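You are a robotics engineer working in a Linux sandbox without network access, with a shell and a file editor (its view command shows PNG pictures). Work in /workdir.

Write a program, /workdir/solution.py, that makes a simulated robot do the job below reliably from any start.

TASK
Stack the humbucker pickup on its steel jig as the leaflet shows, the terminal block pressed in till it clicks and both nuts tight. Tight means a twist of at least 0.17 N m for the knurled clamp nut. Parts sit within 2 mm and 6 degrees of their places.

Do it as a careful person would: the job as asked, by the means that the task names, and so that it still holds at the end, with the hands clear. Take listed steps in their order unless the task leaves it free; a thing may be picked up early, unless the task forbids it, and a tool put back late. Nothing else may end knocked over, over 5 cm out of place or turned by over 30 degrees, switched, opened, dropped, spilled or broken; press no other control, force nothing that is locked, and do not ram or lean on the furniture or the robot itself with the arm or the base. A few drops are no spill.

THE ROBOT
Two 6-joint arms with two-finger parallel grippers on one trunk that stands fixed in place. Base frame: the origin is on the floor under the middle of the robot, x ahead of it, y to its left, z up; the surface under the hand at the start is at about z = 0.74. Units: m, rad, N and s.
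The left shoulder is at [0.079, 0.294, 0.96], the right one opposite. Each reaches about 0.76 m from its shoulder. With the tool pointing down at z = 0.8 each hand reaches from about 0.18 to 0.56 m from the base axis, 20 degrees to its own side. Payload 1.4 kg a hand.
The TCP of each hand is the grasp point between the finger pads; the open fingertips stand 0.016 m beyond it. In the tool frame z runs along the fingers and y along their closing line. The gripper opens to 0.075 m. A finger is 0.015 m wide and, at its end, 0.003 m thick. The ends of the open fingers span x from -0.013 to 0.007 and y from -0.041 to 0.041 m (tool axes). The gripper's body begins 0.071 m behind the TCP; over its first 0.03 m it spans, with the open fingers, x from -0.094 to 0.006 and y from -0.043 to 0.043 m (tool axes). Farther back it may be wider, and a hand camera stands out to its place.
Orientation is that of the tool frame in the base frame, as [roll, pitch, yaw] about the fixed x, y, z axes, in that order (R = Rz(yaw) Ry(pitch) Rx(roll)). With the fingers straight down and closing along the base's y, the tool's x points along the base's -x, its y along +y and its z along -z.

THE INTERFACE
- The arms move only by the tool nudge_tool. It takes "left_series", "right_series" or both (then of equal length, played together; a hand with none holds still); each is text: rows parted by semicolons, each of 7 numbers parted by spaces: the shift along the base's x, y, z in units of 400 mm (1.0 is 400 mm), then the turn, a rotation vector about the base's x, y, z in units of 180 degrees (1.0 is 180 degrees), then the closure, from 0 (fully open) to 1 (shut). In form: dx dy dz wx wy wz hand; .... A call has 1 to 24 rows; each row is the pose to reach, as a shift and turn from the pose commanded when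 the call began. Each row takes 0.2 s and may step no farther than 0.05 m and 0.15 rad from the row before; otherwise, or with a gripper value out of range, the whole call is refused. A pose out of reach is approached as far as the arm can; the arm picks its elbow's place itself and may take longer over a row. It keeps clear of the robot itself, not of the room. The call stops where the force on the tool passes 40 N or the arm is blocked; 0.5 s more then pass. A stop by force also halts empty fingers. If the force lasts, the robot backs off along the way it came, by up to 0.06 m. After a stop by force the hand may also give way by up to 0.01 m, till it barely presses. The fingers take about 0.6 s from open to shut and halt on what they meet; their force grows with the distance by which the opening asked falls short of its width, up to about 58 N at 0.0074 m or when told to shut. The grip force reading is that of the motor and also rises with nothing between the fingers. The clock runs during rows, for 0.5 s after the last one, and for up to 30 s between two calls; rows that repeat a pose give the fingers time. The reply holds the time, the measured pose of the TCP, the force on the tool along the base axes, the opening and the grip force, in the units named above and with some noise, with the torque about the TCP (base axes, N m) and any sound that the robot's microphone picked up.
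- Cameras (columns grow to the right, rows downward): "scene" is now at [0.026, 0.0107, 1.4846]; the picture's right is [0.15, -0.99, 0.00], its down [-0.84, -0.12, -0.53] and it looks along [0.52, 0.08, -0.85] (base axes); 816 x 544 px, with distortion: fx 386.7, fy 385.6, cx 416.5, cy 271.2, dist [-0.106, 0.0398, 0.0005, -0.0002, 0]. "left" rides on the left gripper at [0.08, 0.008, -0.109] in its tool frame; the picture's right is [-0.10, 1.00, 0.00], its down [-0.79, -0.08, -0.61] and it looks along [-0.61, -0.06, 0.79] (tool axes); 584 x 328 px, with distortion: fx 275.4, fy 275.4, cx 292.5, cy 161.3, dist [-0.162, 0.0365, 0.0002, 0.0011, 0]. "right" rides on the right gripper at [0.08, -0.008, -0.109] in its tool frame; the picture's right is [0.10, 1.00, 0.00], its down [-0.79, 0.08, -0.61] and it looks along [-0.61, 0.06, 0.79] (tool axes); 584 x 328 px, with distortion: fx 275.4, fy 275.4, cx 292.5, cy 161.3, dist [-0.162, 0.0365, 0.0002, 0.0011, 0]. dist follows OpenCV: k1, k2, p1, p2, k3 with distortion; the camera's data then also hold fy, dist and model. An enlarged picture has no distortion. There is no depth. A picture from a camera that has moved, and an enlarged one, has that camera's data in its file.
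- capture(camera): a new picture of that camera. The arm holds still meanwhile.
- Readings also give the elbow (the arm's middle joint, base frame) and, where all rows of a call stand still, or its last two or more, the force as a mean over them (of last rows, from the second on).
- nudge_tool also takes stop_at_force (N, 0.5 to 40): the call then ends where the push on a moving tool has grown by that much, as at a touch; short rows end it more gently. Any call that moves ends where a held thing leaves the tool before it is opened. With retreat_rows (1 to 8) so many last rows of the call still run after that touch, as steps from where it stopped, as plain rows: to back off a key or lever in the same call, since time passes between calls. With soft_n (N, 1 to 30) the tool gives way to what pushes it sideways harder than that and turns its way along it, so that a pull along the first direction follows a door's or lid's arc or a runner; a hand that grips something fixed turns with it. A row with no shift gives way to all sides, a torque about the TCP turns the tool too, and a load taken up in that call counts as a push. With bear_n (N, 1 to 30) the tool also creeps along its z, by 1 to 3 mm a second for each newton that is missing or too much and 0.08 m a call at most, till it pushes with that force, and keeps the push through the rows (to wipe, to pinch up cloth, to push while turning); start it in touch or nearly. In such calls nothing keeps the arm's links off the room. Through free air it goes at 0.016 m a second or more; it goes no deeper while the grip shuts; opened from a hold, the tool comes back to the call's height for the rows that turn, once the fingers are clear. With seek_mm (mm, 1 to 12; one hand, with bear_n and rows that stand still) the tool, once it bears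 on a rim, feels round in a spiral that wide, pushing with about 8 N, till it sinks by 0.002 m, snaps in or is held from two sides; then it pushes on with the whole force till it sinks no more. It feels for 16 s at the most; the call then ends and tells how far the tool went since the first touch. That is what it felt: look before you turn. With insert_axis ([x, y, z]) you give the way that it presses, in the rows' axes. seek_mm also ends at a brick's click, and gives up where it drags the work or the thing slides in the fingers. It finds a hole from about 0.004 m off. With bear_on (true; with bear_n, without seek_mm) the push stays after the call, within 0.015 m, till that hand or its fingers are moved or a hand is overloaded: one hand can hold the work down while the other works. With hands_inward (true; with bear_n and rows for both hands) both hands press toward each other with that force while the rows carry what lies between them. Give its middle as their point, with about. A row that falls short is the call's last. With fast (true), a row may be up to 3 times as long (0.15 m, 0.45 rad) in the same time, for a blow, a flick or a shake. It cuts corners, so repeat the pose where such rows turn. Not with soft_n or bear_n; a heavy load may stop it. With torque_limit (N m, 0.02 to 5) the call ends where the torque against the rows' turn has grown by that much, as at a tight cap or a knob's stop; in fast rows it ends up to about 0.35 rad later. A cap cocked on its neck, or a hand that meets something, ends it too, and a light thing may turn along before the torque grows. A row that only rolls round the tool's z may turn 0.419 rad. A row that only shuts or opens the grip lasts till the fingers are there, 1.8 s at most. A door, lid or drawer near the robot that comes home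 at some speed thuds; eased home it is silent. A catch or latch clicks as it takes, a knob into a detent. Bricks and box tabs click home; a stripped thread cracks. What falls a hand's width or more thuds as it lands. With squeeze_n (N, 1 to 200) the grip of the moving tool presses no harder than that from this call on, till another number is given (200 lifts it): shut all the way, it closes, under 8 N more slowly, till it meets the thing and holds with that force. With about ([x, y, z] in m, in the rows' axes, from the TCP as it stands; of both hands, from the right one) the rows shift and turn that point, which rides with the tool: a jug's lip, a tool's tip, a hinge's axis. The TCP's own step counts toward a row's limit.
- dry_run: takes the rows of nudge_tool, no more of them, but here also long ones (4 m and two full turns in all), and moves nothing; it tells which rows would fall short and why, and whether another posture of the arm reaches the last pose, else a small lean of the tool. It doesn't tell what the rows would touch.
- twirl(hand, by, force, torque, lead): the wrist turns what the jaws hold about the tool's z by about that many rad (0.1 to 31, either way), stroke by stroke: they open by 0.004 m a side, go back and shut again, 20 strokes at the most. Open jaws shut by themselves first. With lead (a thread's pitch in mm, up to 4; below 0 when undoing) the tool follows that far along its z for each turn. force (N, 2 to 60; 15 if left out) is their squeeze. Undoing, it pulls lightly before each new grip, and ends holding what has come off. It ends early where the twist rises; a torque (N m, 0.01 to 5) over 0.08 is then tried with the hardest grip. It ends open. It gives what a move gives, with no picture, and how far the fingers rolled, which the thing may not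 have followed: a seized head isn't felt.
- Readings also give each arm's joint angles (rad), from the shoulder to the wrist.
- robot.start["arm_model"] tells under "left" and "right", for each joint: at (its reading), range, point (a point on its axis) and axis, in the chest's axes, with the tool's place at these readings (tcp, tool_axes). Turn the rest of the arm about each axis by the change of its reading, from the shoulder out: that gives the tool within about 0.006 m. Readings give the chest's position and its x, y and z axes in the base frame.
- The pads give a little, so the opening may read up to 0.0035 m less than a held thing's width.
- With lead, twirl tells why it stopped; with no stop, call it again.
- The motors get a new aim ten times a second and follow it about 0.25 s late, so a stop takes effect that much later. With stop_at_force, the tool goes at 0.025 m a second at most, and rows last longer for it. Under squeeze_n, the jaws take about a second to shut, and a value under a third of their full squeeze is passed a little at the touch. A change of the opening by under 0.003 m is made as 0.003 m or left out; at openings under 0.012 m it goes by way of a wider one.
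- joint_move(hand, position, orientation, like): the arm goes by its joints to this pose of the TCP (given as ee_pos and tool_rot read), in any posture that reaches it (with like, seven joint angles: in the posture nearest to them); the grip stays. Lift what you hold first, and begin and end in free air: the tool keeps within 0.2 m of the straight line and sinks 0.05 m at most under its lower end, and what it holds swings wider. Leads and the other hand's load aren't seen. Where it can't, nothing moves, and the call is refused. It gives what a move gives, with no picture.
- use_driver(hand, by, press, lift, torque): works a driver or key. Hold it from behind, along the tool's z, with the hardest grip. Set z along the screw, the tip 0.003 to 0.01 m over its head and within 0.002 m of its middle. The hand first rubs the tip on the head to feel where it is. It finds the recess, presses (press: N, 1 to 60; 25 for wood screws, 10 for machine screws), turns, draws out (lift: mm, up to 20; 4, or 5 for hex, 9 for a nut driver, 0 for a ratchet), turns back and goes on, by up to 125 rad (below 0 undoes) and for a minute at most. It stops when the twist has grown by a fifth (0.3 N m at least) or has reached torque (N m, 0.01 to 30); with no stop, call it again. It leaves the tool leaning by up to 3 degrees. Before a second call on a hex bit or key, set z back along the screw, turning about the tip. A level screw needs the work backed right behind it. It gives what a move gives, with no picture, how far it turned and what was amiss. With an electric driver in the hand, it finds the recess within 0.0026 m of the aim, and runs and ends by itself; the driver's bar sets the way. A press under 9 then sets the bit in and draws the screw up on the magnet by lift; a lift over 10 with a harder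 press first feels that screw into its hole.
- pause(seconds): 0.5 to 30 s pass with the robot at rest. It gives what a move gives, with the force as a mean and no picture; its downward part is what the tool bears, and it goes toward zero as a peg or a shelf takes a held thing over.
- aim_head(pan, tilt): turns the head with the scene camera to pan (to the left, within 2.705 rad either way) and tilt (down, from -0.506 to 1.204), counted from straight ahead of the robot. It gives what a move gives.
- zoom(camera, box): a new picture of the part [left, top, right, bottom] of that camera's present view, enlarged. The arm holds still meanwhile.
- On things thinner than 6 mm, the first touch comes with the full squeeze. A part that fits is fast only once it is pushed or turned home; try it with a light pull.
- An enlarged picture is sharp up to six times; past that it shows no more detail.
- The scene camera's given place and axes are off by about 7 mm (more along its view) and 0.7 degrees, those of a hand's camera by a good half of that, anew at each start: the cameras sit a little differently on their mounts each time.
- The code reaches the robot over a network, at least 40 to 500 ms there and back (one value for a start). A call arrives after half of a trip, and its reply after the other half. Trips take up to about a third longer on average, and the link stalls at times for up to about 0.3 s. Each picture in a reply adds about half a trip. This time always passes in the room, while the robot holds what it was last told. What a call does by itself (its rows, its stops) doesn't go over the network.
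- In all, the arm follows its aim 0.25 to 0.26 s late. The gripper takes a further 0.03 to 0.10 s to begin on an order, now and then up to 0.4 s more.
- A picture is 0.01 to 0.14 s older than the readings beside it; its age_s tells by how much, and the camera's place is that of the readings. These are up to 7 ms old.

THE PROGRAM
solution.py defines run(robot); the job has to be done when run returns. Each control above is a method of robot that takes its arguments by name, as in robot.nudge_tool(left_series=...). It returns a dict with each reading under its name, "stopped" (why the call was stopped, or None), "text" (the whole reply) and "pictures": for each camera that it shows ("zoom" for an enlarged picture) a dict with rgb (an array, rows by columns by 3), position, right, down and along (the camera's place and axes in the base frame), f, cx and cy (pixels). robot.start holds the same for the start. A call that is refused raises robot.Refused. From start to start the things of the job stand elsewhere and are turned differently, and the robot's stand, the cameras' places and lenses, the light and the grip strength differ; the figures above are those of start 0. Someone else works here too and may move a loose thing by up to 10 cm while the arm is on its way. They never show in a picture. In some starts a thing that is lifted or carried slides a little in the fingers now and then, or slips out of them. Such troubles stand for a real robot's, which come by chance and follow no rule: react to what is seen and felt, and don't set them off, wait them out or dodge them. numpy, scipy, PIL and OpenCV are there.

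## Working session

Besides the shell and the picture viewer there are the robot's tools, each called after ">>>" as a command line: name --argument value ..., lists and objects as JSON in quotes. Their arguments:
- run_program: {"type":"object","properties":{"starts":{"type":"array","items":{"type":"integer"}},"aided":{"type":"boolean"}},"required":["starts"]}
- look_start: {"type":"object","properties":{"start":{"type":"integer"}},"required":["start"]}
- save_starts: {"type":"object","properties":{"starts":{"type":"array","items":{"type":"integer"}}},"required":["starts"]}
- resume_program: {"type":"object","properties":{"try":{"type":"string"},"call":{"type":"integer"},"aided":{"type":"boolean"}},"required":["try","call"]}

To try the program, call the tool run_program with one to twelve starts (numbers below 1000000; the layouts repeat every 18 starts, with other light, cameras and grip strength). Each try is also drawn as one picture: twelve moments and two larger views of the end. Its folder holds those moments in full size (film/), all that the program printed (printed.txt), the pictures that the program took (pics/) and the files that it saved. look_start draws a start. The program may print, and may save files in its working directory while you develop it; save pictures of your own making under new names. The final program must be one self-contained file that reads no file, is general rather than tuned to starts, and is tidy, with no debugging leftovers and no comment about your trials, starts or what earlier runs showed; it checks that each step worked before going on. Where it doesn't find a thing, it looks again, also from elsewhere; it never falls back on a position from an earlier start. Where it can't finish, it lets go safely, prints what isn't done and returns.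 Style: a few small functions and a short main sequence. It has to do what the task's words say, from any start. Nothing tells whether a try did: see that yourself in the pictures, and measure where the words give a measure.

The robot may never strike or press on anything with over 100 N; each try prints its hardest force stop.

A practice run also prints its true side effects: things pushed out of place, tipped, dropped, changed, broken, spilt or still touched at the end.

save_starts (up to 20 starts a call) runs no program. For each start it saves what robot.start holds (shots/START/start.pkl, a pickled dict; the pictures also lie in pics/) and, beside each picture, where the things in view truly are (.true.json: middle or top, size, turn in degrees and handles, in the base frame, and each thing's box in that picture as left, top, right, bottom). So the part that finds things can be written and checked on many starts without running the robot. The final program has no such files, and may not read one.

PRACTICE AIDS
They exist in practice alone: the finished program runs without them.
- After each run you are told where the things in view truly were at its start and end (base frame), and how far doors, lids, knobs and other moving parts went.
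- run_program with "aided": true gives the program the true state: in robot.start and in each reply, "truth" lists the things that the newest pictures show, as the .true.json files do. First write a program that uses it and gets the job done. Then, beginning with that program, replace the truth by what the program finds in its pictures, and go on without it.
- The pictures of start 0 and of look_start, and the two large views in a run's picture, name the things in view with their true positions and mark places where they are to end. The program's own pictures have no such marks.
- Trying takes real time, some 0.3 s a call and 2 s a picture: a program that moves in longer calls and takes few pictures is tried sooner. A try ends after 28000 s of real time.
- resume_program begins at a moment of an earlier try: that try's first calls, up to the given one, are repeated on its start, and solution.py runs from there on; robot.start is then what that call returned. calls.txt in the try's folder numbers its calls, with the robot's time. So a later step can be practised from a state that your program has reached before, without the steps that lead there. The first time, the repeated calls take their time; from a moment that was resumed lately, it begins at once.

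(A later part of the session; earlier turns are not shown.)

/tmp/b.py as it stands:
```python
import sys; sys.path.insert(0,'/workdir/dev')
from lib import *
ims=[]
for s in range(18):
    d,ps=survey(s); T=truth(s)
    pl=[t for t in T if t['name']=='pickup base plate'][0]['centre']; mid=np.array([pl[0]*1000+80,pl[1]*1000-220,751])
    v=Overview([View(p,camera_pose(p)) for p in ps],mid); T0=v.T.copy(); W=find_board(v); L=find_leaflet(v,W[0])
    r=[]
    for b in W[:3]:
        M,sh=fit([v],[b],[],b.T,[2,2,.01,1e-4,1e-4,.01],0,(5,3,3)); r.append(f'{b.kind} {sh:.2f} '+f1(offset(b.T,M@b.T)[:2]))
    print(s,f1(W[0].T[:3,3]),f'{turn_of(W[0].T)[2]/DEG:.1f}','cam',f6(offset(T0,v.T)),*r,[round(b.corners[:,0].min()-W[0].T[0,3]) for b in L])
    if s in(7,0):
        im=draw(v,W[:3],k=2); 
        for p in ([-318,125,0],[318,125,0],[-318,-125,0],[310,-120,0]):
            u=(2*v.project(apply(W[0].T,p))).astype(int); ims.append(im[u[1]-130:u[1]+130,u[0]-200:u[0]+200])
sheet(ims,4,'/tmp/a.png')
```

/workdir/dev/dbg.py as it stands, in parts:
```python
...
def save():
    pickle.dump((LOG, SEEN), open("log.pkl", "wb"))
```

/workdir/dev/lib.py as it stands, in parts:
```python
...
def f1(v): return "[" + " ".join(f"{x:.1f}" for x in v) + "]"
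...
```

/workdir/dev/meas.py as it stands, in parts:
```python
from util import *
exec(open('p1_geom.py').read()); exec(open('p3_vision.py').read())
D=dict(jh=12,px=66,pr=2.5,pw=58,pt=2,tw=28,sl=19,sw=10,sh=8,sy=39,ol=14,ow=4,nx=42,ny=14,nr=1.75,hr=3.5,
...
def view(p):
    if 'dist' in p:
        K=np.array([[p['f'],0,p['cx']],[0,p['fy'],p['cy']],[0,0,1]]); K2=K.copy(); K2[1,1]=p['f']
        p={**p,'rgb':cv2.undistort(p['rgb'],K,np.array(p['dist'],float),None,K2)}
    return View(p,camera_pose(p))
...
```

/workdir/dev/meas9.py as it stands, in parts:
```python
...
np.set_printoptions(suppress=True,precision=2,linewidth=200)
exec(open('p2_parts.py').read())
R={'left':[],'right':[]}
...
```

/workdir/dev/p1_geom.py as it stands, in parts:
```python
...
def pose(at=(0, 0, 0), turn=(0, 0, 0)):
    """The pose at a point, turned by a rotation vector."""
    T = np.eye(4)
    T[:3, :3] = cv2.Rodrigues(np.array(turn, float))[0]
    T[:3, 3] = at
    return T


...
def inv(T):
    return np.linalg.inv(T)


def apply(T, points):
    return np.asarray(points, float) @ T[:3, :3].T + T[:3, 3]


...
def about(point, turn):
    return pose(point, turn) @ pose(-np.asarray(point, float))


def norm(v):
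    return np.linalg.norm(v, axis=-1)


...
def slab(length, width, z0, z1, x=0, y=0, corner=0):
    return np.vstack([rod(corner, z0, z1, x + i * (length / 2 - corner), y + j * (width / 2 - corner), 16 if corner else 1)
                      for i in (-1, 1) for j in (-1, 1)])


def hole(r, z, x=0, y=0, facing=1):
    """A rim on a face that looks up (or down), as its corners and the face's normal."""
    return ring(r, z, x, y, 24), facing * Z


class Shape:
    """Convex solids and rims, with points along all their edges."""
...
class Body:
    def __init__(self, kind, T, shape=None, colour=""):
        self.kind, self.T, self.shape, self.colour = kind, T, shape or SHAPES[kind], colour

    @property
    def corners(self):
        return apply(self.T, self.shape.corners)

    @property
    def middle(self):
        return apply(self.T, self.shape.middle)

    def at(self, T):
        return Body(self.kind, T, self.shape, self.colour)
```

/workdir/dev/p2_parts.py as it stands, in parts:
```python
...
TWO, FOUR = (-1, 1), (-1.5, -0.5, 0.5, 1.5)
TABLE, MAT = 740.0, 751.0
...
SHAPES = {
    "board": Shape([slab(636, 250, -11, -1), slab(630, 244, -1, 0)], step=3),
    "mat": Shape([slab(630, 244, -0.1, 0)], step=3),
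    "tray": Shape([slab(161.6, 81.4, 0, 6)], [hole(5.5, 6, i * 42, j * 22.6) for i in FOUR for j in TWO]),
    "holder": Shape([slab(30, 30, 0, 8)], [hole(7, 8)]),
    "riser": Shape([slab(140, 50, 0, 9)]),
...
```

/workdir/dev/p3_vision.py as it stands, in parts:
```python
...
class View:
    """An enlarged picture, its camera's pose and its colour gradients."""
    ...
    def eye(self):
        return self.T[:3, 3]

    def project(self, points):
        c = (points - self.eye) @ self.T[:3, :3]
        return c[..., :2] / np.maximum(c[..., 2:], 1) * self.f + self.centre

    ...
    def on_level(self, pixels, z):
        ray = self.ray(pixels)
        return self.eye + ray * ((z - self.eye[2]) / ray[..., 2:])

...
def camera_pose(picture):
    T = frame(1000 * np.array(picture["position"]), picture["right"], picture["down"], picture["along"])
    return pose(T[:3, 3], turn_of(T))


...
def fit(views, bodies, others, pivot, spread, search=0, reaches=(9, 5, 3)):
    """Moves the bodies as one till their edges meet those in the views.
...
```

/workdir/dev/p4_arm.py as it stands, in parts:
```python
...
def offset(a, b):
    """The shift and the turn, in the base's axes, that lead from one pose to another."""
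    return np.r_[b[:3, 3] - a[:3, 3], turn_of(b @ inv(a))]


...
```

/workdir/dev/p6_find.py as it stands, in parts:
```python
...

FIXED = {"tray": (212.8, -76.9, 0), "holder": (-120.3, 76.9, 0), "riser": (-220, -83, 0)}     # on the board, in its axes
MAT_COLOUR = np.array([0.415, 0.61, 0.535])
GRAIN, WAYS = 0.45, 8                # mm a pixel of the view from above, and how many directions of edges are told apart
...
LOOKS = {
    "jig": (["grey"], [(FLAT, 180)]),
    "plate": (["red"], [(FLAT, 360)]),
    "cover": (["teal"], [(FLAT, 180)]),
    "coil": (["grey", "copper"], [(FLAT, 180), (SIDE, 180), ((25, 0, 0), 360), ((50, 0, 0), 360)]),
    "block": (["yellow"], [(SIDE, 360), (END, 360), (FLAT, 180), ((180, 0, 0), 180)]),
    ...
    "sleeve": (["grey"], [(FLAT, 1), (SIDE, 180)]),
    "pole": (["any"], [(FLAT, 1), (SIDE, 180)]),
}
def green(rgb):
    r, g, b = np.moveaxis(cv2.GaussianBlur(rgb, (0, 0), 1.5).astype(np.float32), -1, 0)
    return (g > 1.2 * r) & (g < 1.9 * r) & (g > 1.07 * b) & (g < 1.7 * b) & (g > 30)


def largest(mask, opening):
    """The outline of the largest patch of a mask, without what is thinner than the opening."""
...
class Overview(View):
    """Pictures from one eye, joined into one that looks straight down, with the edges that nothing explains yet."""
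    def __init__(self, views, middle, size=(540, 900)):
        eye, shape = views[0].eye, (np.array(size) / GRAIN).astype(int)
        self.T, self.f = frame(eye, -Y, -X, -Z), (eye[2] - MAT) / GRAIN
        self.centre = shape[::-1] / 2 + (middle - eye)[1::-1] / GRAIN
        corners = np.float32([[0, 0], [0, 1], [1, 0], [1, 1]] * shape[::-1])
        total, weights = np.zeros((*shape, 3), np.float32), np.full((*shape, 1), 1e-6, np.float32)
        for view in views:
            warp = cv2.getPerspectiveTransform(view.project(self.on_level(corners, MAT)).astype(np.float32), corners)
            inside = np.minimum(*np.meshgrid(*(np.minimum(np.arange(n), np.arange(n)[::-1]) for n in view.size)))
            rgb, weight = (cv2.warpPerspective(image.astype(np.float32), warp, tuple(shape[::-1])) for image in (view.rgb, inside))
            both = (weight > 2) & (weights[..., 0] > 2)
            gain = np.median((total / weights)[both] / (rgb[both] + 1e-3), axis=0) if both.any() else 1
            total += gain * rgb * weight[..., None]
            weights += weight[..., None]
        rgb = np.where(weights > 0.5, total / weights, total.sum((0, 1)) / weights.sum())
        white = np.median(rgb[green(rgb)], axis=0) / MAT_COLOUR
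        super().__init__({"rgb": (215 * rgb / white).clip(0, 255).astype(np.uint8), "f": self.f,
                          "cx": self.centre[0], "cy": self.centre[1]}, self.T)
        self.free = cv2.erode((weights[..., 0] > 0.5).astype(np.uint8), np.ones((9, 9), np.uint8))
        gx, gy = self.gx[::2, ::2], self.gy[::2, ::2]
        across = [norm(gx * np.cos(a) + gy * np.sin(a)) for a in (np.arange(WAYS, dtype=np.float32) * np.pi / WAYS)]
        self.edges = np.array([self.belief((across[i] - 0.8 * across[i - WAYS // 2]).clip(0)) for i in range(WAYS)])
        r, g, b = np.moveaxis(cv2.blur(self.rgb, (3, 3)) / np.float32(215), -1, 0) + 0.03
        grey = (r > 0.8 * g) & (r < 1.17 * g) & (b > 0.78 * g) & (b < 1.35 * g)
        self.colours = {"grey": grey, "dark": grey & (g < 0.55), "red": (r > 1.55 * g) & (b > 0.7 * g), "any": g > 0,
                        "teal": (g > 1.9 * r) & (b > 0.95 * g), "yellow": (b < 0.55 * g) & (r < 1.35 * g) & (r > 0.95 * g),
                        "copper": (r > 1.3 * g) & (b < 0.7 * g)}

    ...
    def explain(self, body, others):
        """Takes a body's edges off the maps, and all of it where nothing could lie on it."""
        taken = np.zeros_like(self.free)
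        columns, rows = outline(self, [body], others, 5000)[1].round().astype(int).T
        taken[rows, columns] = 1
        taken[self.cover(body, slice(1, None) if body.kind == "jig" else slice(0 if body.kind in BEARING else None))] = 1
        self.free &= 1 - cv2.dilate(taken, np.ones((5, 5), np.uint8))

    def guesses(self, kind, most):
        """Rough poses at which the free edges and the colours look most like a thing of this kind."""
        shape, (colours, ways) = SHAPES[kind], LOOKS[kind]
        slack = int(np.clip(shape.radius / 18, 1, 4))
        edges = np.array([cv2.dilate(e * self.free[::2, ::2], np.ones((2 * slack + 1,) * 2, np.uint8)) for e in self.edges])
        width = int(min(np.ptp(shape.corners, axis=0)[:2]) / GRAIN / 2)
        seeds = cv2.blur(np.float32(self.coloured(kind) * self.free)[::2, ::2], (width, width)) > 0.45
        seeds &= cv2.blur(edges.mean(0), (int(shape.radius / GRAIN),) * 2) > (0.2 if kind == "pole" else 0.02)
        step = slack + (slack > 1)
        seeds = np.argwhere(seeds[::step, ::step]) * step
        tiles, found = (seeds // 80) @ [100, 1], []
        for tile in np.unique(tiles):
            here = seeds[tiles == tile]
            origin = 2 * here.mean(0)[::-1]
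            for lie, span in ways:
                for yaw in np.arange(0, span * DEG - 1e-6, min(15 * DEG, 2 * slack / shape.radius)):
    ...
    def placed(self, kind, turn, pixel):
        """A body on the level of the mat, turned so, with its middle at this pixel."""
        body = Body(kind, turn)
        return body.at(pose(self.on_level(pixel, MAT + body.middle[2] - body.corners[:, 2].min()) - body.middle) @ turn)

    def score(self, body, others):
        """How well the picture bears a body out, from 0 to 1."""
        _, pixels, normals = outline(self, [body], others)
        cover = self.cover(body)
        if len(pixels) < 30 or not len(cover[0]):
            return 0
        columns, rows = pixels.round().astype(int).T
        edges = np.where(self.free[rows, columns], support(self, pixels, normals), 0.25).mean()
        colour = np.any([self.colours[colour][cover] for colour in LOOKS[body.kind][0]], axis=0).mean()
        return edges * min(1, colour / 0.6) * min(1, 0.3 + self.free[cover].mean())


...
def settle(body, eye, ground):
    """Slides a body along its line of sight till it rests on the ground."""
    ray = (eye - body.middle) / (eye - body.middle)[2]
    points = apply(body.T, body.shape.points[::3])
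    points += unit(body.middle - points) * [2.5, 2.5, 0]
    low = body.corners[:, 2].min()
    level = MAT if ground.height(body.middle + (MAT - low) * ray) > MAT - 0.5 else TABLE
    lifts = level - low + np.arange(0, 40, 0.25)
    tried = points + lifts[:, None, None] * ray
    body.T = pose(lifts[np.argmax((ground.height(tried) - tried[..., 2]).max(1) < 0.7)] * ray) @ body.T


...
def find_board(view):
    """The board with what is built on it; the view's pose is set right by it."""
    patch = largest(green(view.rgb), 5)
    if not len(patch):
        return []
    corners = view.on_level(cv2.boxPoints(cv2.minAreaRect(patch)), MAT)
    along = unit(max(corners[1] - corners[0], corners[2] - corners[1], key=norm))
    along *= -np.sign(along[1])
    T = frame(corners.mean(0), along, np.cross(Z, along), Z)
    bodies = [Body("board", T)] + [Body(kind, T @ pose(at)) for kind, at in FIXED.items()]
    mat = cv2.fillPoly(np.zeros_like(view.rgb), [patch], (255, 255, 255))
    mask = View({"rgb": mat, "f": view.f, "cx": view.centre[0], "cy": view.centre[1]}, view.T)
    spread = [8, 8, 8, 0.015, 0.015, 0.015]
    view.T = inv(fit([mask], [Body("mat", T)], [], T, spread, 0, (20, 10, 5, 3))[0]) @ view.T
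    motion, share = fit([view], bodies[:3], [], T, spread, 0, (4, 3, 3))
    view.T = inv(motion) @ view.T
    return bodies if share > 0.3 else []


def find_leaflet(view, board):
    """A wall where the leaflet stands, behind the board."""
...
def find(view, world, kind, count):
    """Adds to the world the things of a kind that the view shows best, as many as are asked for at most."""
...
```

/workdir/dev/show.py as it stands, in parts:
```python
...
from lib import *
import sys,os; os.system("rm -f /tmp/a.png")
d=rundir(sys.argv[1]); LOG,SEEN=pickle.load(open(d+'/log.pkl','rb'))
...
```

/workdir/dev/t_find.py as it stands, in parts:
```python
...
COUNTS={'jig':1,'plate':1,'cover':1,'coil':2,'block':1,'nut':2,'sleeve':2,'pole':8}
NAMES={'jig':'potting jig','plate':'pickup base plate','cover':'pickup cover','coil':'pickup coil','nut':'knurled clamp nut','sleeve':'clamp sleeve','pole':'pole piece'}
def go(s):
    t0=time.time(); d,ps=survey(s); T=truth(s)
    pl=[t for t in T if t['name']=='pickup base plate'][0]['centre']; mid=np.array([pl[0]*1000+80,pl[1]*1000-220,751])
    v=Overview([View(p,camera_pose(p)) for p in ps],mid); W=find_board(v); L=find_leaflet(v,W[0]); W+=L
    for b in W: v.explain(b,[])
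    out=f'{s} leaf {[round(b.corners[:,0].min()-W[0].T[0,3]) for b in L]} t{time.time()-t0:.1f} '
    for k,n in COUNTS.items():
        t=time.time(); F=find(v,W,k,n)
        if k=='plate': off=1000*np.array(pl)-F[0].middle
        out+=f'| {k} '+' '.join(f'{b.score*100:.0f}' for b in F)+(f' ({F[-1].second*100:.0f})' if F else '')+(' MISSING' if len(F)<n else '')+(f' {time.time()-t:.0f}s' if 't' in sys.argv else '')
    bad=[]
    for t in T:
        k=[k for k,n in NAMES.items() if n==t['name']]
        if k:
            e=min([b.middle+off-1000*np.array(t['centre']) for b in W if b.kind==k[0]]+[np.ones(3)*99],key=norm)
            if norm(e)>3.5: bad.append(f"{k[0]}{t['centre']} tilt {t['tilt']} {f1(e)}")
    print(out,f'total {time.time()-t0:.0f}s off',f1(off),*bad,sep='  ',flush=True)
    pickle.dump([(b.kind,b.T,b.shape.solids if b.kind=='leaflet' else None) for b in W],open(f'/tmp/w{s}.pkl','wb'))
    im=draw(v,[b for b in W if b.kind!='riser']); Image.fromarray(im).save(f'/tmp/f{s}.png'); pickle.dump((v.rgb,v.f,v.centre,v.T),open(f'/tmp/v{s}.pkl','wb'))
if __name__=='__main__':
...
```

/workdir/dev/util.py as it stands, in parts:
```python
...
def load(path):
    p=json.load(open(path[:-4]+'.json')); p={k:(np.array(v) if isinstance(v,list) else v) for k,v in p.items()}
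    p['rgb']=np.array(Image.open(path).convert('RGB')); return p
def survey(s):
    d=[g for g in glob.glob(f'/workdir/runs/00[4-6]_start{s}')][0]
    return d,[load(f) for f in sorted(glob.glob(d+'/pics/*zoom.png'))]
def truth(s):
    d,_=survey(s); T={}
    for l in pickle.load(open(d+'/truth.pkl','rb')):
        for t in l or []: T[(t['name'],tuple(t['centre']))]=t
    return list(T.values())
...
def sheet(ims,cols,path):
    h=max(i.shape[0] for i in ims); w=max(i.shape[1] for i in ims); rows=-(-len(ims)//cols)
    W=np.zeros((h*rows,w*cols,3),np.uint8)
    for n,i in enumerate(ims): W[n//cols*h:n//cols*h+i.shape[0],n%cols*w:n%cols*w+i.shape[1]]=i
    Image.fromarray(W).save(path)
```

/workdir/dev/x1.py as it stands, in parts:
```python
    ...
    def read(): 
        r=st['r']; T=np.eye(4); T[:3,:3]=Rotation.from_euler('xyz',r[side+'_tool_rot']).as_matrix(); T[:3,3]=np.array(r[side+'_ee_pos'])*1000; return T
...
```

```bash
cd /workdir/dev; cat > /tmp/b3.py <<'E'
import sys; sys.path.insert(0,'/workdir/dev')
from lib import *
R={}
for s in range(18):
    d,ps=survey(s); T=truth(s)
    pl=[t for t in T if t['name']=='pickup base plate'][0]['centre']; mid=np.array([pl[0]*1000+92.7,pl[1]*1000-220,751])
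    v=Overview([View(p,camera_pose(p)) for p in ps],mid); T0=v.T.copy(); W=find_board(v); T1=v.T.copy()
    for L,Wd in ((630,244),(631.4,244),(631.4,242),(634,244),(628,242)):
        v.T=T1.copy(); b=Body('mat',W[0].T@pose([0,.8,0]),Shape([slab(L,Wd,-.05,0)],step=3))
        mask=View({"rgb": cv2.fillPoly(np.zeros_like(v.rgb), [largest(green(v.rgb),5)], (255,255,255)), "f": v.f, "cx": v.centre[0], "cy": v.centre[1]}, v.T)
        for i in range(2): mask.T=inv(fit([mask],[b],[],b.T,[30,30,30,.05,.05,.05],0,(9,5,3))[0])@mask.T
        # regauge: board to its true place
        M=pose(mid,-np.pi/2*Z)@inv(b.T); R.setdefault((L,Wd),[]).append(offset(T0,M@mask.T)*[1,1,1,57.3,57.3,57.3])
for k,r in R.items(): print(k,np.mean(r,0).round(2).tolist(),np.std(r,0).round(2).tolist())
E
python /tmp/b3.py
```

```text
(630, 244) [-15.86, -0.47, -6.79, 0.24, -1.02, 0.08] [6.86, 4.29, 8.23, 0.44, 0.63, 0.38]
(631.4, 244) [-14.63, -0.36, -3.6, 0.22, -0.84, 0.07] [6.9, 4.3, 8.32, 0.44, 0.63, 0.38]
(631.4, 242) [-5.8, -0.05, 2.08, 0.21, -0.18, 0.06] [6.98, 4.4, 8.49, 0.43, 0.63, 0.38]
(634, 244) [-12.28, -0.24, 2.38, 0.2, -0.51, 0.05] [6.98, 4.32, 8.48, 0.43, 0.63, 0.38]
(628, 242) [-8.86, 0.42, -5.51, 0.21, -0.61, 0.06] [6.85, 4.5, 8.39, 0.43, 0.63, 0.38]
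```

```bash
cd /workdir/dev; cat > /tmp/b4.py <<'E'
import sys,copy; sys.path.insert(0,'/workdir/dev')
from lib import *
def half(shape,sgn):
    h=copy.copy(shape); k=sgn*shape.points[:,0]>.45*shape.points[:,0].max(); k&=shape.points[:,2]>.5*(11.8 if shape is SHAPES['jig'] else shape.points[:,2].max()); k&=shape.points[:,2]<20
    for a in ('points','tangents','n1','n2','lengths','smooth'): setattr(h,a,getattr(shape,a)[k])
    return h
def go(s):
    d,ps=survey(s); T=truth(s); out=[]
    pl=[t for t in T if t['name']=='pickup base plate'][0]['centre']; mid=np.array([pl[0]*1000+92.7,pl[1]*1000-220,751])
    v=Overview([View(p,camera_pose(p)) for p in ps],mid); W=find_board(v); W+=find_leaflet(v,W[0])
    for b in W: v.explain(b,[])
    for k,n in (('jig',1),('cover',1),('coil',2)):
        for b in find(v,W,k,n):
            if abs(b.T[2,2])<.999 or b.score<.6: continue
            e=[]
            for sg in TWO:
                h=Body(k,b.T,half(b.shape,sg)); M,sh=fit([v],[h],[],b.T,[3,3,.01,1e-4,1e-4,1e-4],0,(4,3,3)); e.append((inv(b.T)@M@b.T)[0,3])
            out.append((k,round(abs(b.T[0,0])**2,2),round(e[1]-e[0],2)))
    return out
from multiprocessing import Pool
with Pool(2) as p: R=sum(p.map(go,range(18)),[])
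for k in ('jig','cover','coil'): print(k,sorted([(float(a),float(b)) for kk,a,b in R if kk==k]))
E
export OMP_NUM_THREADS=1 OPENBLAS_NUM_THREADS=1; python /tmp/b4.py
```

```text
jig [(0.0, -0.56), (0.0, -0.54), (0.0, -0.48), (0.0, -0.48), (0.0, -0.42), (0.0, -0.4), (0.0, -0.38), (0.0, -0.36), (0.0, -0.19), (0.0, -0.11), (0.0, -0.1), (0.0, 0.45), (0.03, 0.01), (0.19, -1.77), (0.53, -1.04), (0.96, -0.24), (1.0, 0.22)]
cover [(0.0, -0.3), (0.0, -0.29), (0.0, -0.29), (0.0, -0.27), (0.0, -0.27), (0.0, -0.26), (0.0, -0.25), (0.0, -0.23), (0.0, -0.22), (0.0, -0.21), (0.0, -0.18), (0.0, -0.18), (0.0, -0.16), (0.0, -0.15), (0.0, -0.14), (0.0, 1.23), (0.05, -0.08), (0.98, 0.44)]
coil [(0.0, -0.37), (0.0, -0.29), (0.0, -0.27), (0.0, -0.26), (0.0, -0.22), (0.0, -0.2), (0.0, -0.17), (0.01, -0.4), (0.01, -0.14), (0.01, -0.06), (0.01, -0.04), (0.01, 0.14), (0.01, 0.19), (0.08, -0.04), (0.12, -0.25), (0.15, -0.07), (0.15, 0.03), (0.18, 0.05), (0.3, -0.2), (0.42, 0.58), (0.84, 0.72), (0.95, 0.36), (0.97, 0.02), (0.97, 0.06), (1.0, -0.07), (1.0, 0.58)]
```

```bash
cd /workdir/dev; python - <<'E'
s=open('p2_parts.py').read()
s=s.replace("slab(636, 250, -11, -1), slab(630, 244, -1, 0)","slab(637.4, 248.8, -11, -1), slab(631.4, 242.8, -1, 0)").replace("slab(630, 244, -0.1, 0)","slab(631.4, 242.8, -0.1, 0)")
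s=s.replace("slab(161.6, 81.4, 0, 6)], [hole(5.5, 6, i * 42, j * 22.6)","slab(162, 81, 0, 6)], [hole(5.5, 6, i * 42, j * 22.5)")
open('p2_parts.py','w').write(s)
s=open('p6_find.py').read()
s=s.replace('''    view.T = inv(motion) @ view.T
    return bodies if share > 0.3 else []''','''    found = inv(motion) @ view.T
    back = offset(found, given)
    back = pose(back[:3] * [1, 1, 0]) @ about(found[:3, 3], back[5] * Z)
    view.T = back @ found
    return [body.at(back @ body.T) for body in bodies if share > 0.3]''')
s=s.replace("    spread = [8, 8, 8, 0.015, 0.015, 0.015]\n","    given, spread = view.T, [8, 8, 8, 0.015, 0.015, 0.015]\n")
open('p6_find.py','w').write(s)
E
python /tmp/b.py | cut -c1-150
```

```text
0 [521.3 52.1 751.0] -89.9 cam [0.0 0.0 0.7][-0.1 -0.1 -0.0] board 0.87 [0.0 -0.0] tray 1.00 [0.0 0.1] holder 0.88 [-1.3 -0.2] [169]
1 [527.1 43.9 751.0] -90.2 cam [0.0 0.0 4.5][-0.0 -0.1 -0.0] board 0.81 [0.0 0.0] tray 1.00 [0.0 0.1] holder 0.99 [-1.3 -0.3] [170]
2 [515.9 57.4 751.0] -89.6 cam [0.0 0.0 -12.2][-0.3 -0.7 -0.0] board 0.75 [0.0 0.0] tray 1.00 [0.0 0.1] holder 0.99 [-1.3 -0.2] [174]
3 [520.5 51.9 751.0] -90.1 cam [0.0 0.0 -3.2][0.2 0.2 0.0] board 0.85 [0.0 -0.0] tray 0.95 [-0.0 0.1] holder 0.97 [-1.3 -0.2] [158]
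4 [586.3 39.5 751.0] -90.4 cam [0.0 0.0 7.6][-0.1 0.7 -0.0] board 0.76 [0.0 -0.0] tray 0.93 [-0.0 0.0] holder 0.99 [-1.3 -0.2] [183]
5 [531.8 150.4 751.0] -90.6 cam [0.0 0.0 -2.4][-0.2 -0.2 -0.0] board 0.85 [0.0 0.0] tray 1.00 [-0.0 0.0] holder 0.96 [-1.3 -0.3] [158]
6 [525.4 43.6 751.0] -90.1 cam [0.0 0.0 16.3][0.4 0.9 0.0] board 0.88 [0.0 -0.0] tray 1.00 [-0.0 0.0] holder 0.97 [-1.3 -0.1] [160]
7 [531.8 48.7 751.0] -90.0 cam [0.0 0.0 11.6][-0.3 -0.5 -0.0] board 0.88 [0.0 -0.0] tray 1.00 [0.0 0.1] holder 0.98 [-1.3 -0.3] [167]
8 [527.5 52.1 751.0] -90.0 cam [0.0 0.0 -2.0][0.7 -0.7 0.0] board 0.76 [0.0 -0.0] tray 0.99 [-0.0 0.1] holder 0.97 [-1.3 -0.2] [192]
9 [522.3 54.0 751.0] -89.8 cam [0.0 -0.0 -11.7][0.3 -0.8 0.0] board 0.86 [-0.0 -0.0] tray 0.97 [0.0 0.1] holder 1.00 [-1.2 -0.2] [170]
10 [522.5 54.9 751.0] -90.1 cam [0.0 0.0 -5.8][-0.5 -0.6 -0.0] board 0.73 [0.0 0.0] tray 0.99 [-0.0 0.1] holder 0.99 [-1.3 -0.2] [158]
11 [522.1 148.4 751.0] -90.1 cam [0.0 0.0 -8.8][1.1 -0.9 0.0] board 0.85 [-0.0 -0.0] tray 1.00 [0.0 0.1] holder 0.99 [-1.2 -0.2] [185]
12 [517.4 243.3 751.0] -90.2 cam [0.0 0.0 1.7][0.3 -0.2 0.0] board 0.77 [0.0 -0.1] tray 1.00 [-0.0 0.1] holder 0.99 [-1.2 -0.1] [169]
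13 [518.8 154.2 751.0] -89.5 cam [0.0 0.0 3.9][0.6 0.2 0.0] board 0.81 [0.0 -0.0] tray 1.00 [-0.0 0.1] holder 0.99 [-1.3 -0.2] [174]
14 [500.9 148.1 751.0] -89.6 cam [0.0 0.0 11.5][0.3 1.6 0.0] board 0.73 [-0.0 -0.2] tray 0.69 [0.3 0.2] holder 0.45 [-0.5 1.7] [132]
15 [525.4 98.5 751.0] -89.9 cam [0.0 0.0 -0.9][0.1 -0.8 0.0] board 0.89 [0.0 -0.0] tray 1.00 [0.0 0.1] holder 1.00 [-1.3 -0.2] [155]
16 [523.5 248.8 751.0] -89.7 cam [0.0 0.0 17.1][0.3 -0.1 0.0] board 0.90 [0.0 0.0] tray 1.00 [-0.0 -0.1] holder 0.92 [-1.3 -0.1] [159]
17 [520.0 47.3 751.0] -91.0 cam [0.0 0.0 -7.8][1.0 -0.5 0.0] board 0.77 [0.0 -0.0] tray 1.00 [-0.0 0.1] holder 0.99 [-1.3 -0.2] [159]
```

```bash
cd /workdir/dev; sed -i 's/"holder": (-120.3, 76.9, 0)/"holder": (-120.1, 75.6, 0)/' p6_find.py; export OMP_NUM_THREADS=1 OPENBLAS_NUM_THREADS=1; time python t_find.py | sort -n | cut -c1-420
```

```text
0 leaf [169] t1.5 | jig 92 (29)| plate 69 (16)| cover 96 (13)| coil 82 78 (40)| block 63 (30)| nut 97 96 (8)| sleeve 93 93 (36)| pole 89 85 79 76 76 62 58 58 (58)  total 22s off  [-1.8 -2.5 1.0]  pole[0.405, -0.011, 0.762] tilt 0 [0.4 1.0 -5.3]  pole[0.383, -0.16, 0.745] tilt 90 [24.6 91.9 18.5]
1 leaf [170] t1.5 | jig 93 (24)| plate 68 (14)| cover 95 (22)| coil 79 70 (42)| block 70 (28)| nut 94 89 (8)| sleeve 99 98 (39)| pole 90 85 73 72 67 64 62 61 (56)  total 23s off  [-8.5 5.4 0.8]  pole[0.412, -0.066, 0.762] tilt 0 [77.6 3.7 1.3]
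2 leaf [174] t1.2 | jig 93 (38)| plate 71 (9)| cover 97 (15)| coil 73 73 (44)| block 61 (34)| nut 98 90 (8)| sleeve 98 87 (35)| pole 83 78 76 75 72 70 62 61 (58)  total 24s off  [4.8 -7.3 0.4]  pole[0.473, -0.252, 0.762] tilt 0 [3.4 0.3 0.9]  pole[0.51, -0.258, 0.762] tilt 0 [3.4 0.5 0.9]  pole[0.387, -0.12, 0.751] tilt 0 [109.6 10.4 11.9]  nut[0.632, 0.125, 0.757] tilt 0 [3.2 1.6 -0.9]
3 leaf [158] t1.2 | jig 92 (23)| plate 67 (18)| cover 96 (16)| coil 76 69 (55)| block 63 (41)| nut 97 89 (8)| sleeve 93 74 (41)| pole 88 72 64 63 62 61 57 53 (51)  total 24s off  [-1.8 -2.5 0.7]  pole[0.388, -0.034, 0.751] tilt 0 [-7.6 -62.9 -5.6]  pole[0.467, -0.145, 0.763] tilt 29 [-1.8 -1.3 5.7]  pole[0.569, -0.263, 0.762] tilt 0 [2.7 -2.1 -5.2]  pole[0.463, -0.077, 0.762] tilt 0 [2.2 -69.3 6.7]
4 leaf [183] t1.2 | jig 91 (29)| plate 75 (16)| cover 98 (17)| coil 77 75 (59)| block 76 (55)| nut 99 91 (20)| sleeve 87 79 (36)| pole 91 87 78 71 63 59 59 56 (49)  total 26s off  [-18.7 9.4 0.7]  pole[0.679, -0.207, 0.762] tilt 0 [-3.6 -1.7 1.2]  pole[0.44, -0.237, 0.751] tilt 0 [-4.9 0.9 2.7]  pole[0.433, -0.217, 0.745] tilt 90 [2.1 -19.1 8.7]  pole[0.54, -0.166, 0.762] tilt 0 [-3.7 -0.6 1.2]  pole[0.519, -0.267, 0
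5 leaf [158] t1.2 | jig 95 (29)| plate 65 (14)| cover 92 (14)| coil 85 85 (58)| block 74 (50)| nut 98 96 (39)| sleeve 95 87 (55)| pole 91 82 77 75 75 72 63 61 (55)  total 24s off  [-14.7 -1.7 0.5]  pole[0.492, -0.148, 0.762] tilt 0 [-5.3 -0.6 1.0]  pole[0.45, 0.032, 0.762] tilt 0 [-3.5 -0.4 1.0]  pole[0.558, -0.182, 0.745] tilt 90 [-5.4 -1.4 0.2]  pole[0.632, -0.113, 0.762] tilt 0 [0.3 -3.3 -5.8]  pole[0.39, -0.051, 
6 leaf [160] t1.3 | jig 92 (26)| plate 68 (18)| cover 95 (15)| coil 86 82 (53)| block 65 (22)| nut 97 91 (8)| sleeve 93 89 (39)| pole 86 85 83 81 81 78 65 62 (54)  total 24s off  [-6.5 6.0 0.4]  pole[0.387, -0.129, 0.751] tilt 0 [-17.5 -25.4 -5.9]  pole[0.381, 0.1, 0.745] tilt 90 [18.4 -37.8 17.9]
7 leaf [167] t1.3 | jig 93 (29)| plate 68 (17)| cover 94 (17)| coil 72 37 (25)| block 73 (43)| nut 97 97 (11)| sleeve 86 61 (60)| pole 88 79 77 77 68 66 62 61 (57)  total 23s off  [-12.7 0.8 0.8]  coil[0.491, 0.384, 0.754] tilt 37 [7.4 -1.6 1.6]  pole[0.381, 0.154, 0.745] tilt 90 [22.6 -103.8 18.3]
8 leaf [192] t1.2 | jig 64 (24)| plate 77 (16)| cover 98 (18)| coil 82 63 (36)| block 67 (30)| nut 98 93 (8)| sleeve 97 97 (52)| pole 91 82 79 78 76 67 66 60 (55)  total 21s off  [-8.3 -2.3 0.2]  jig[0.412, 0.072, 0.774] tilt 2 [-0.6 -0.2 3.6]
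9 leaf [170] t1.2 | jig 94 (28)| plate 68 (15)| cover 98 (16)| coil 82 73 (58)| block 63 (23)| nut 98 96 (8)| sleeve 93 72 (42)| pole 80 78 73 68 66 65 61 61 (61)  total 23s off  [-2.4 -4.2 0.7]  pole[0.383, -0.136, 0.745] tilt 90 [26.8 74.9 18.2]  pole[0.533, -0.257, 0.762] tilt 0 [5.7 -1.8 -5.6]  sleeve[0.593, 0.263, 0.761] tilt 0 [2.4 1.3 -2.3]
10 leaf [158] t1.2 | jig 72 (29)| plate 67 (17)| cover 98 (14)| coil 77 72 (51)| block 65 (25)| nut 97 87 (8)| sleeve 97 95 (56)| pole 87 81 72 72 70 66 63 62 (57)  total 20s off  [-3.8 -5.7 0.8]  coil[0.611, 0.335, 0.759] tilt 0 [-0.4 -2.8 2.8]  pole[0.396, -0.153, 0.762] tilt 0 [-10.2 33.0 -9.7]  pole[0.489, -0.295, 0.745] tilt 90 [-3.9 0.8 0.5]  pole[0.491, -0.081, 0.762] tilt 0 [-3.8 -44.5 1.5]
11 leaf [185] t1.1 | jig 96 (33)| plate 67 (15)| cover 98 (15)| coil 72 48 (36)| block 63 (30)| nut 98 97 (14)| sleeve 95 94 (40)| pole 87 84 81 76 68 65 59 57 (54)  total 21s off  [-3.6 0.8 0.9]  coil[0.648, 0.455, 0.759] tilt 17 [-7.2 -9.2 4.5]  pole[0.383, 0.087, 0.745] tilt 90 [15.8 31.6 18.4]  pole[0.403, 0.051, 0.762] tilt 0 [-4.2 67.6 1.4]
12 leaf [169] t1.2 | jig 65 (32)| plate 62 (13)| cover 98 (15)| coil 90 77 (52)| block 65 (22)| nut 99 89 (40)| sleeve 97 93 (48)| pole 91 88 83 66 64 56 53 53 (53)  total 20s off  [1.1 5.8 0.6]  jig[0.402, 0.234, 0.774] tilt 4 [-0.5 -1.2 4.4]  pole[0.483, -0.069, 0.762] tilt 0 [23.0 -10.6 -9.9]  pole[0.388, 0.009, 0.751] tilt 0 [-1.8 -38.1 1.1]
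13 leaf [174] t1.1 | jig 79 (30)| plate 66 (17)| cover 98 (15)| coil 82 71 (48)| block 67 (27)| nut 93 93 (40)| sleeve 93 88 (44)| pole 89 83 79 65 60 60 59 58 (58)  total 21s off  [1.4 -3.9 1.0]  pole[0.389, 0.115, 0.751] tilt 0 [1.2 -29.9 1.5]  pole[0.381, 0.004, 0.745] tilt 90 [30.4 56.4 18.5]  pole[0.471, -0.184, 0.745] tilt 90 [3.9 0.6 0.7]
14 leaf [132] t1.2 | jig 80 (43)| plate 64 (15)| cover 76 (22)| coil 76 76 (50)| block 73 (17)| nut 97 77 (8)| sleeve 85 83 (34)| pole 72 70 69 69 68 63 61 60 (57)  total 19s off  [20.4 -6.1 -2.3]  jig[0.475, 0.15, 0.776] tilt 0 [3.6 -4.2 -2.6]  pole[0.388, 0.01, 0.751] tilt 0 [2.9 -5.9 -1.8]  pole[0.517, -0.185, 0.745] tilt 90 [8.1 -7.7 -2.6]  pole[0.383, -0.079, 0.745] tilt 90 [7.9 83.1 4.2]  pole[0.421, -0.157, 0.
15 leaf [155] t1.1 | jig 95 (24)| plate 72 (13)| cover 96 (12)| coil 81 72 (42)| block 63 (42)| nut 99 89 (21)| sleeve 98 94 (50)| pole 87 81 73 70 69 65 63 62 (61)  total 19s off  [-6.6 0.7 1.5]
16 leaf [159] t1.2 | jig 79 (28)| plate 61 (21)| cover 94 (23)| coil 84 61 (12)| block 61 (41)| nut 99 95 (53)| sleeve 88 83 (73)| pole 87 82 75 68 65 64 62 56 (56)  total 21s off  [-2.9 1.3 0.1]  pole[0.491, 0.103, 0.762] tilt 0 [15.3 -56.8 0.6]  pole[0.388, -0.028, 0.751] tilt 0 [113.6 30.0 11.6]  nut[0.625, 0.281, 0.757] tilt 0 [3.3 1.8 -1.2]
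17 leaf [159] t1.1 | jig 82 (26)| plate 77 (17)| cover 96 (19)| coil 83 77 (41)| block 68 (37)| nut 97 90 (8)| sleeve 93 87 (27)| pole 88 88 85 84 82 71 70 64 (60)  total 20s off  [-4.9 0.5 0.5]  pole[0.495, -0.208, 0.762] tilt 0 [-9.0 -1.3 1.0]  pole[0.386, -0.08, 0.751] tilt 0 [-6.7 0.7 1.0]  pole[0.631, -0.202, 0.762] tilt 0 [-8.7 -3.9 1.0]  pole[0.453, -0.053, 0.762] tilt 0 [-6.2 -0.6 1.0]  pole[0.48, -0.054, 0.7
real	3m28.504s
user	6m49.243s
sys	0m1.409s
```

```bash
cd /workdir/dev; cat > /tmp/pc.py <<'E'
import sys; sys.path.insert(0,'/workdir/dev')
from lib import *
ims=[]
for s in range(18):
    rgb,f,c,T=pickle.load(open(f'/tmp/v{s}.pkl','rb')); v=View.__new__(View); v.T,v.f,v.centre=T,f,c
    W=pickle.load(open(f'/tmp/w{s}.pkl','rb')); TT=truth(s); pl=[t for t in TT if t['name']=='pickup base plate'][0]['centre']
    off=np.array([t for k,t,_ in W if k=='board'][0][:3,3])-[pl[0]*1000+94,pl[1]*1000-220,751]
    P=[t for t in TT if t['name']=='pole piece']
    for t in (P+P)[:8]:
        u=v.project(1000*np.array(t['centre'])+off).astype(int); im=cv2.resize(rgb[u[1]-45:u[1]+45,u[0]-32:u[0]+32],None,fx=1.25,fy=1.25,interpolation=cv2.INTER_CUBIC); cv2.putText(im,str(s),(1,10),0,.35,(255,255,0)); ims.append(im)
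    print(len(P),end=' ')
sheet(ims,24,'/tmp/a.png')
E
rm -f /tmp/a.png; python /tmp/pc.py
```

```text
8 8 8 8 8 8 8 8 8 8 8 8 8 8 8 8 8 8 
```

View /tmp/a.png

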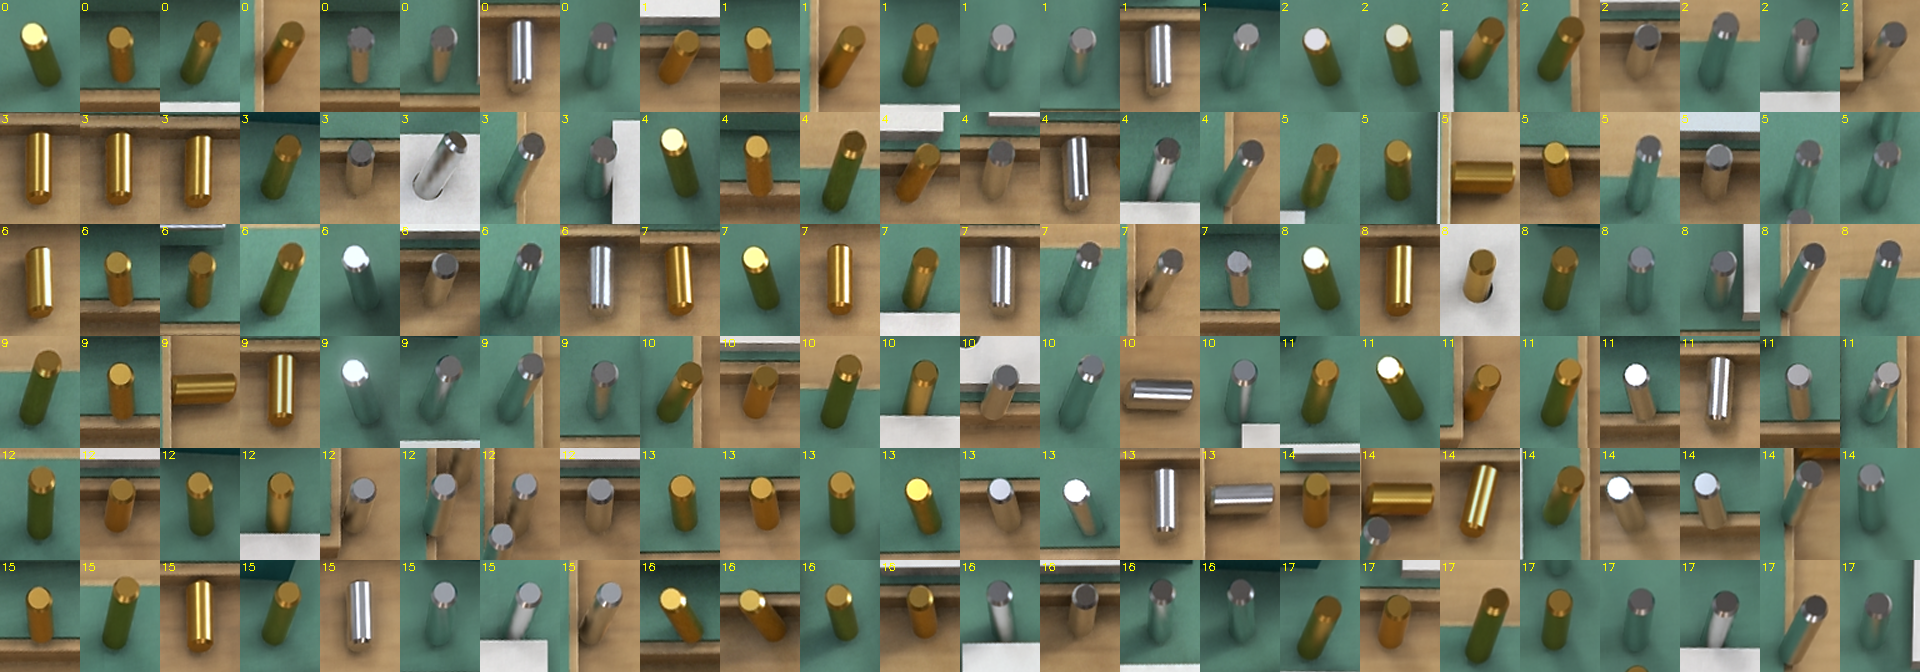

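```bash
cd /workdir/dev; python - <<'E'
s=open('p6_find.py').read()
s=s.replace('"pole": (["any"],','"pole": (["grey", "brass"],').replace(''', "any": g > 0,''',''', "brass": (b < 0.55 * g) & (r > 0.8 * g),''')
s=s.replace('''        seeds &= cv2.blur(edges.mean(0), (int(shape.radius / GRAIN),) * 2) > (0.2 if kind == "pole" else 0.02)''','''        seeds &= cv2.blur(edges.mean(0), (int(shape.radius / GRAIN),) * 2) > 0.05''')
s=s.replace('''        """A body on the level of the mat, turned so, with its middle at this pixel."""
        body = Body(kind, turn)
        return body.at(pose(self.on_level(pixel, MAT + body.middle[2] - body.corners[:, 2].min()) - body.middle) @ turn)''','''        """A body on the level of the mat, turned so, with the middle of its top at this pixel."""
        body = Body(kind, turn)
        return body.at(pose(self.on_level(pixel, MAT + np.ptp(body.corners[:, 2])) - body.top) @ turn)''')
s=s.replace('''        colour = np.any([self.colours[colour][cover] for colour in LOOKS[body.kind][0]], axis=0).mean()
        return edges * min(1, colour / 0.6) * min(1, 0.3 + self.free[cover].mean())''','''        if body.kind == "pole":
            top = body.corners[body.corners[:, 2] > body.top[2] - 4]
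            cover = self.cover(Body("top", np.eye(4), Shape([top], step=9)))
        colour = np.any([self.colours[colour][cover] for colour in LOOKS[body.kind][0]], axis=0).mean()
        return edges * min(1, colour / 0.75) * min(1, 0.3 + self.free[cover].mean())''')
s=s.replace('''        self.free &= 1 - cv2.dilate''','''        for corners, _ in body.shape.rims:
            cv2.fillConvexPoly(taken, self.project(apply(body.T, corners)).astype(np.int32), 1)
        self.free &= 1 - cv2.dilate''')
s=s.replace("    lifts = level - low + np.arange(0, 40, 0.25)\n","""    lifts = level - low + np.arange(0, 40, 0.25)
    if body.kind == "jig":
        lifts = np.array([level - body.T[2, 3]])
""")
open('p6_find.py','w').write(s)
s=open('p1_geom.py').read()
s=s.replace('''    def at(self, T):''','''    @property
    def top(self):
        return np.r_[self.middle[:2], self.corners[:, 2].max()]

    def at(self, T):''')
open('p1_geom.py','w').write(s)
s=open('t_find.py').read()
s=s.replace("if k=='plate': off=1000*np.array(pl)-F[0].middle","off=W[0].T[:3,3]-[pl[0]*1000+94,pl[1]*1000-220,751]; G=pose([pl[0]*1000+94,pl[1]*1000-220,751],-np.pi/2*Z)@inv(W[0].T)")
s=s.replace("b.middle+off-1000","apply(G,b.middle)-1000").replace("""f"{k[0]}{t['centre']} tilt {t['tilt']} {f1(e)}\"""","""f"{k[0]}{[int(1000*c) for c in t['centre']]}t{t['tilt']}{f1(e)}\"""").replace("norm(e)>3.5","norm(e)>3")
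s=s.replace("out+=f'| {k} '","out+=f'|{k[:2]} '").replace("f'total {time.time()-t0:.0f}s off',f1(off),","f'{time.time()-t0:.0f}s',").replace("out=f'{s} leaf {[round(b.corners[:,0].min()-W[0].T[0,3]) for b in L]} t{time.time()-t0:.1f} '","out=f'{s} '")
open('t_find.py','w').write(s)
E
cat > /tmp/m.py <<'E'
import sys; sys.path.insert(0,'/workdir/dev')
from lib import *
rgb,f,c,T=pickle.load(open(f'/tmp/v14.pkl','rb')); g=green(rgb); im=rgb.copy(); im[g]=im[g]//2; cv2.polylines(im,[largest(g,5)],True,(255,0,0),3); Image.fromarray(im[::2,::2]).save('/tmp/a.png')
E
rm /tmp/a.png; python /tmp/m.py; export OMP_NUM_THREADS=1 OPENBLAS_NUM_THREADS=1; time python t_find.py | sort -n | cut -c1-420
```

```text
0 |ji 92 (29)|pl 68 (14)|co 96 (10)|co 82 78 (39)|bl 63 (24)|nu 95 94 (7)|sl 93 93 (28)|po 86 85 78 76 59 58 55 52 (44)  13s  pole[495, 189, 762]t0[-6.2 -2.6 0.5]  nut[552, 207, 757]t0[2.6 0.7 -1.3]
1 |ji 93 (27)|pl 68 (13)|co 95 (11)|co 79 71 (54)|bl 70 (20)|nu 88 84 (9)|sl 99 98 (26)|po 92 84 72 69 68 61 53 50 (29)  13s  nut[624, 3, 757]t0[2.9 0.1 -1.3]
2 |ji 91 (28)|pl 70 (11)|co 97 (12)|co 73 73 (56)|bl 61 (27)|nu 98 87 (13)|sl 98 87 (29)|po 83 78 76 72 72 64 60 44 (35)  16s  nut[632, 125, 757]t0[2.9 0.6 -1.2]
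3 |ji 92 (27)|pl 67 (14)|co 96 (16)|co 75 69 (54)|bl 63 (41)|nu 93 80 (29)|sl 93 74 (33)|po 88 71 63 62 61 55 50 (34) MISSING  13s  pole[388, -34, 751]t0[-6.1 -62.7 -6.3]  pole[467, -145, 763]t29[-0.1 -0.9 5.0]
4 |ji 92 (23)|pl 75 (13)|co 98 (15)|co 77 75 (30)|bl 76 (15)|nu 91 86 (16)|sl 87 80 (33)|po 91 84 77 65 61 61 52 50 (39)  13s  pole[440, -237, 751]t0[0.8 0.2 4.2]  nut[684, 14, 757]t0[3.2 0.1 -1.3]
5 |ji 95 (29)|pl 65 (15)|co 92 (13)|co 81 56 (56)|bl 74 (49)|nu 95 94 (9)|sl 95 87 (44)|po 91 83 75 75 74 72 56 41 (29)  14s  nut[535, 280, 757]t0[2.5 1.1 -1.3]
6 |ji 93 (30)|pl 68 (12)|co 95 (15)|co 86 81 (48)|bl 65 (17)|nu 90 88 (28)|sl 93 89 (34)|po 88 85 81 79 75 74 48 46 (18)  14s
7 |ji 93 (29)|pl 69 (17)|co 94 (17)|co 72 41 (37)|bl 73 (41)|nu 94 90 (11)|sl 91 86 (44)|po 78 77 77 67 66 62 47 45 (41)  13s  pole[503, 166, 762]t0[-12.6 -4.1 0.5]  coil[491, 384, 754]t37[-6.1 -9.0 6.0]  pole[381, 154, 745]t90[-2.6 -0.4 6.5]  nut[590, 10, 757]t0[2.8 0.2 -1.3]
8 |ji 65 (31)|pl 77 (14)|co 98 (12)|co 82 63 (37)|bl 67 (39)|nu 95 89 (7)|sl 98 97 (42)|po 86 82 78 78 76 66 65 60 (46)  14s
9 |ji 94 (30)|pl 68 (13)|co 98 (12)|co 89 73 (47)|bl 63 (18)|nu 93 84 (7)|sl 93 72 (17)|po 76 75 73 68 64 61 58 53 (41)  15s  pole[625, -188, 762]t0[6.2 -1.5 -6.3]  sleeve[593, 263, 761]t0[3.2 1.1 -3.0]
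10 |ji 75 (27)|pl 67 (10)|co 98 (9)|co 77 72 (51)|bl 65 (38)|nu 92 84 (23)|sl 97 96 (43)|po 88 81 75 70 62 59 53 44 (37)  14s  nut[613, 94, 757]t0[2.9 0.5 -1.3]
11 |ji 96 (26)|pl 67 (12)|co 98 (12)|co 72 47 (35)|bl 63 (19)|nu 95 91 (10)|sl 95 94 (25)|po 87 84 79 77 59 55 55 52 (28)  14s  coil[648, 455, 759]t17[-6.5 -8.1 3.7]  nut[557, 108, 757]t0[2.7 0.5 -1.3]
12 |ji 71 (22)|pl 62 (12)|co 98 (10)|co 89 77 (52)|bl 65 (18)|nu 97 86 (9)|sl 97 93 (39)|po 89 88 85 69 65 48 45 33 (29)  14s  nut[630, 253, 757]t0[3.0 0.9 -1.3]
13 |ji 79 (24)|pl 66 (11)|co 98 (18)|co 82 71 (52)|bl 67 (19)|nu 90 87 (7)|sl 93 88 (40)|po 89 83 68 62 55 55 50 46 (21)  14s
14 |ji 81 (43)|pl 64 (13)|co 76 (17)|co 76 76 (50)|bl 73 (13)|nu 97 75 (7)|sl 85 83 (28)|po 74 71 69 68 67 54 51 49 (26)  14s  jig[475, 150, 776]t0[2.3 4.1 -0.4]  plate[426, 370, 768]t0[0.3 8.7 2.4]  coil[642, 397, 759]t0[1.6 7.6 -0.3]  pole[388, 10, 751]t0[0.6 3.1 0.5]  coil[570, 460, 759]t0[2.1 9.5 -0.5]  pole[387, 180, 751]t0[0.6 6.5 0.5]  pole[397, 109, 762]t0[0.9 5.2 0.5]  pole[510, 40, 762]t0[1.7 3.6 0.5]  slee
15 |ji 95 (32)|pl 71 (11)|co 96 (11)|co 81 72 (32)|bl 63 (15)|nu 95 86 (17)|sl 98 63 (56)|po 85 80 72 71 67 63 61 59 (29)  12s  sleeve[558, 100, 761]t0[1.8 0.4 -3.0]  nut[634, 112, 757]t0[2.9 0.6 -1.3]
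16 |ji 80 (29)|pl 61 (13)|co 94 (19)|co 84 63 (33)|bl 61 (39)|nu 94 91 (40)|sl 88 83 (67)|po 80 75 65 64 56 54 52 50 (48)  13s  coil[650, 522, 758]t13[3.7 1.4 2.0]  pole[390, 331, 751]t0[12.5 -50.8 11.5]  pole[491, 103, 762]t0[13.5 -56.9 0.5]  pole[388, -28, 751]t0[111.5 30.0 11.5]  nut[625, 281, 757]t0[2.8 1.0 -1.3]
17 |ji 87 (29)|pl 77 (12)|co 96 (13)|co 82 77 (40)|bl 68 (27)|nu 96 87 (25)|sl 93 86 (22)|po 88 88 86 84 82 71 60 58 (41)  14s  nut[575, 116, 757]t0[2.8 0.5 -1.3]
real	2m13.541s
user	4m22.044s
sys	0m1.966s
```

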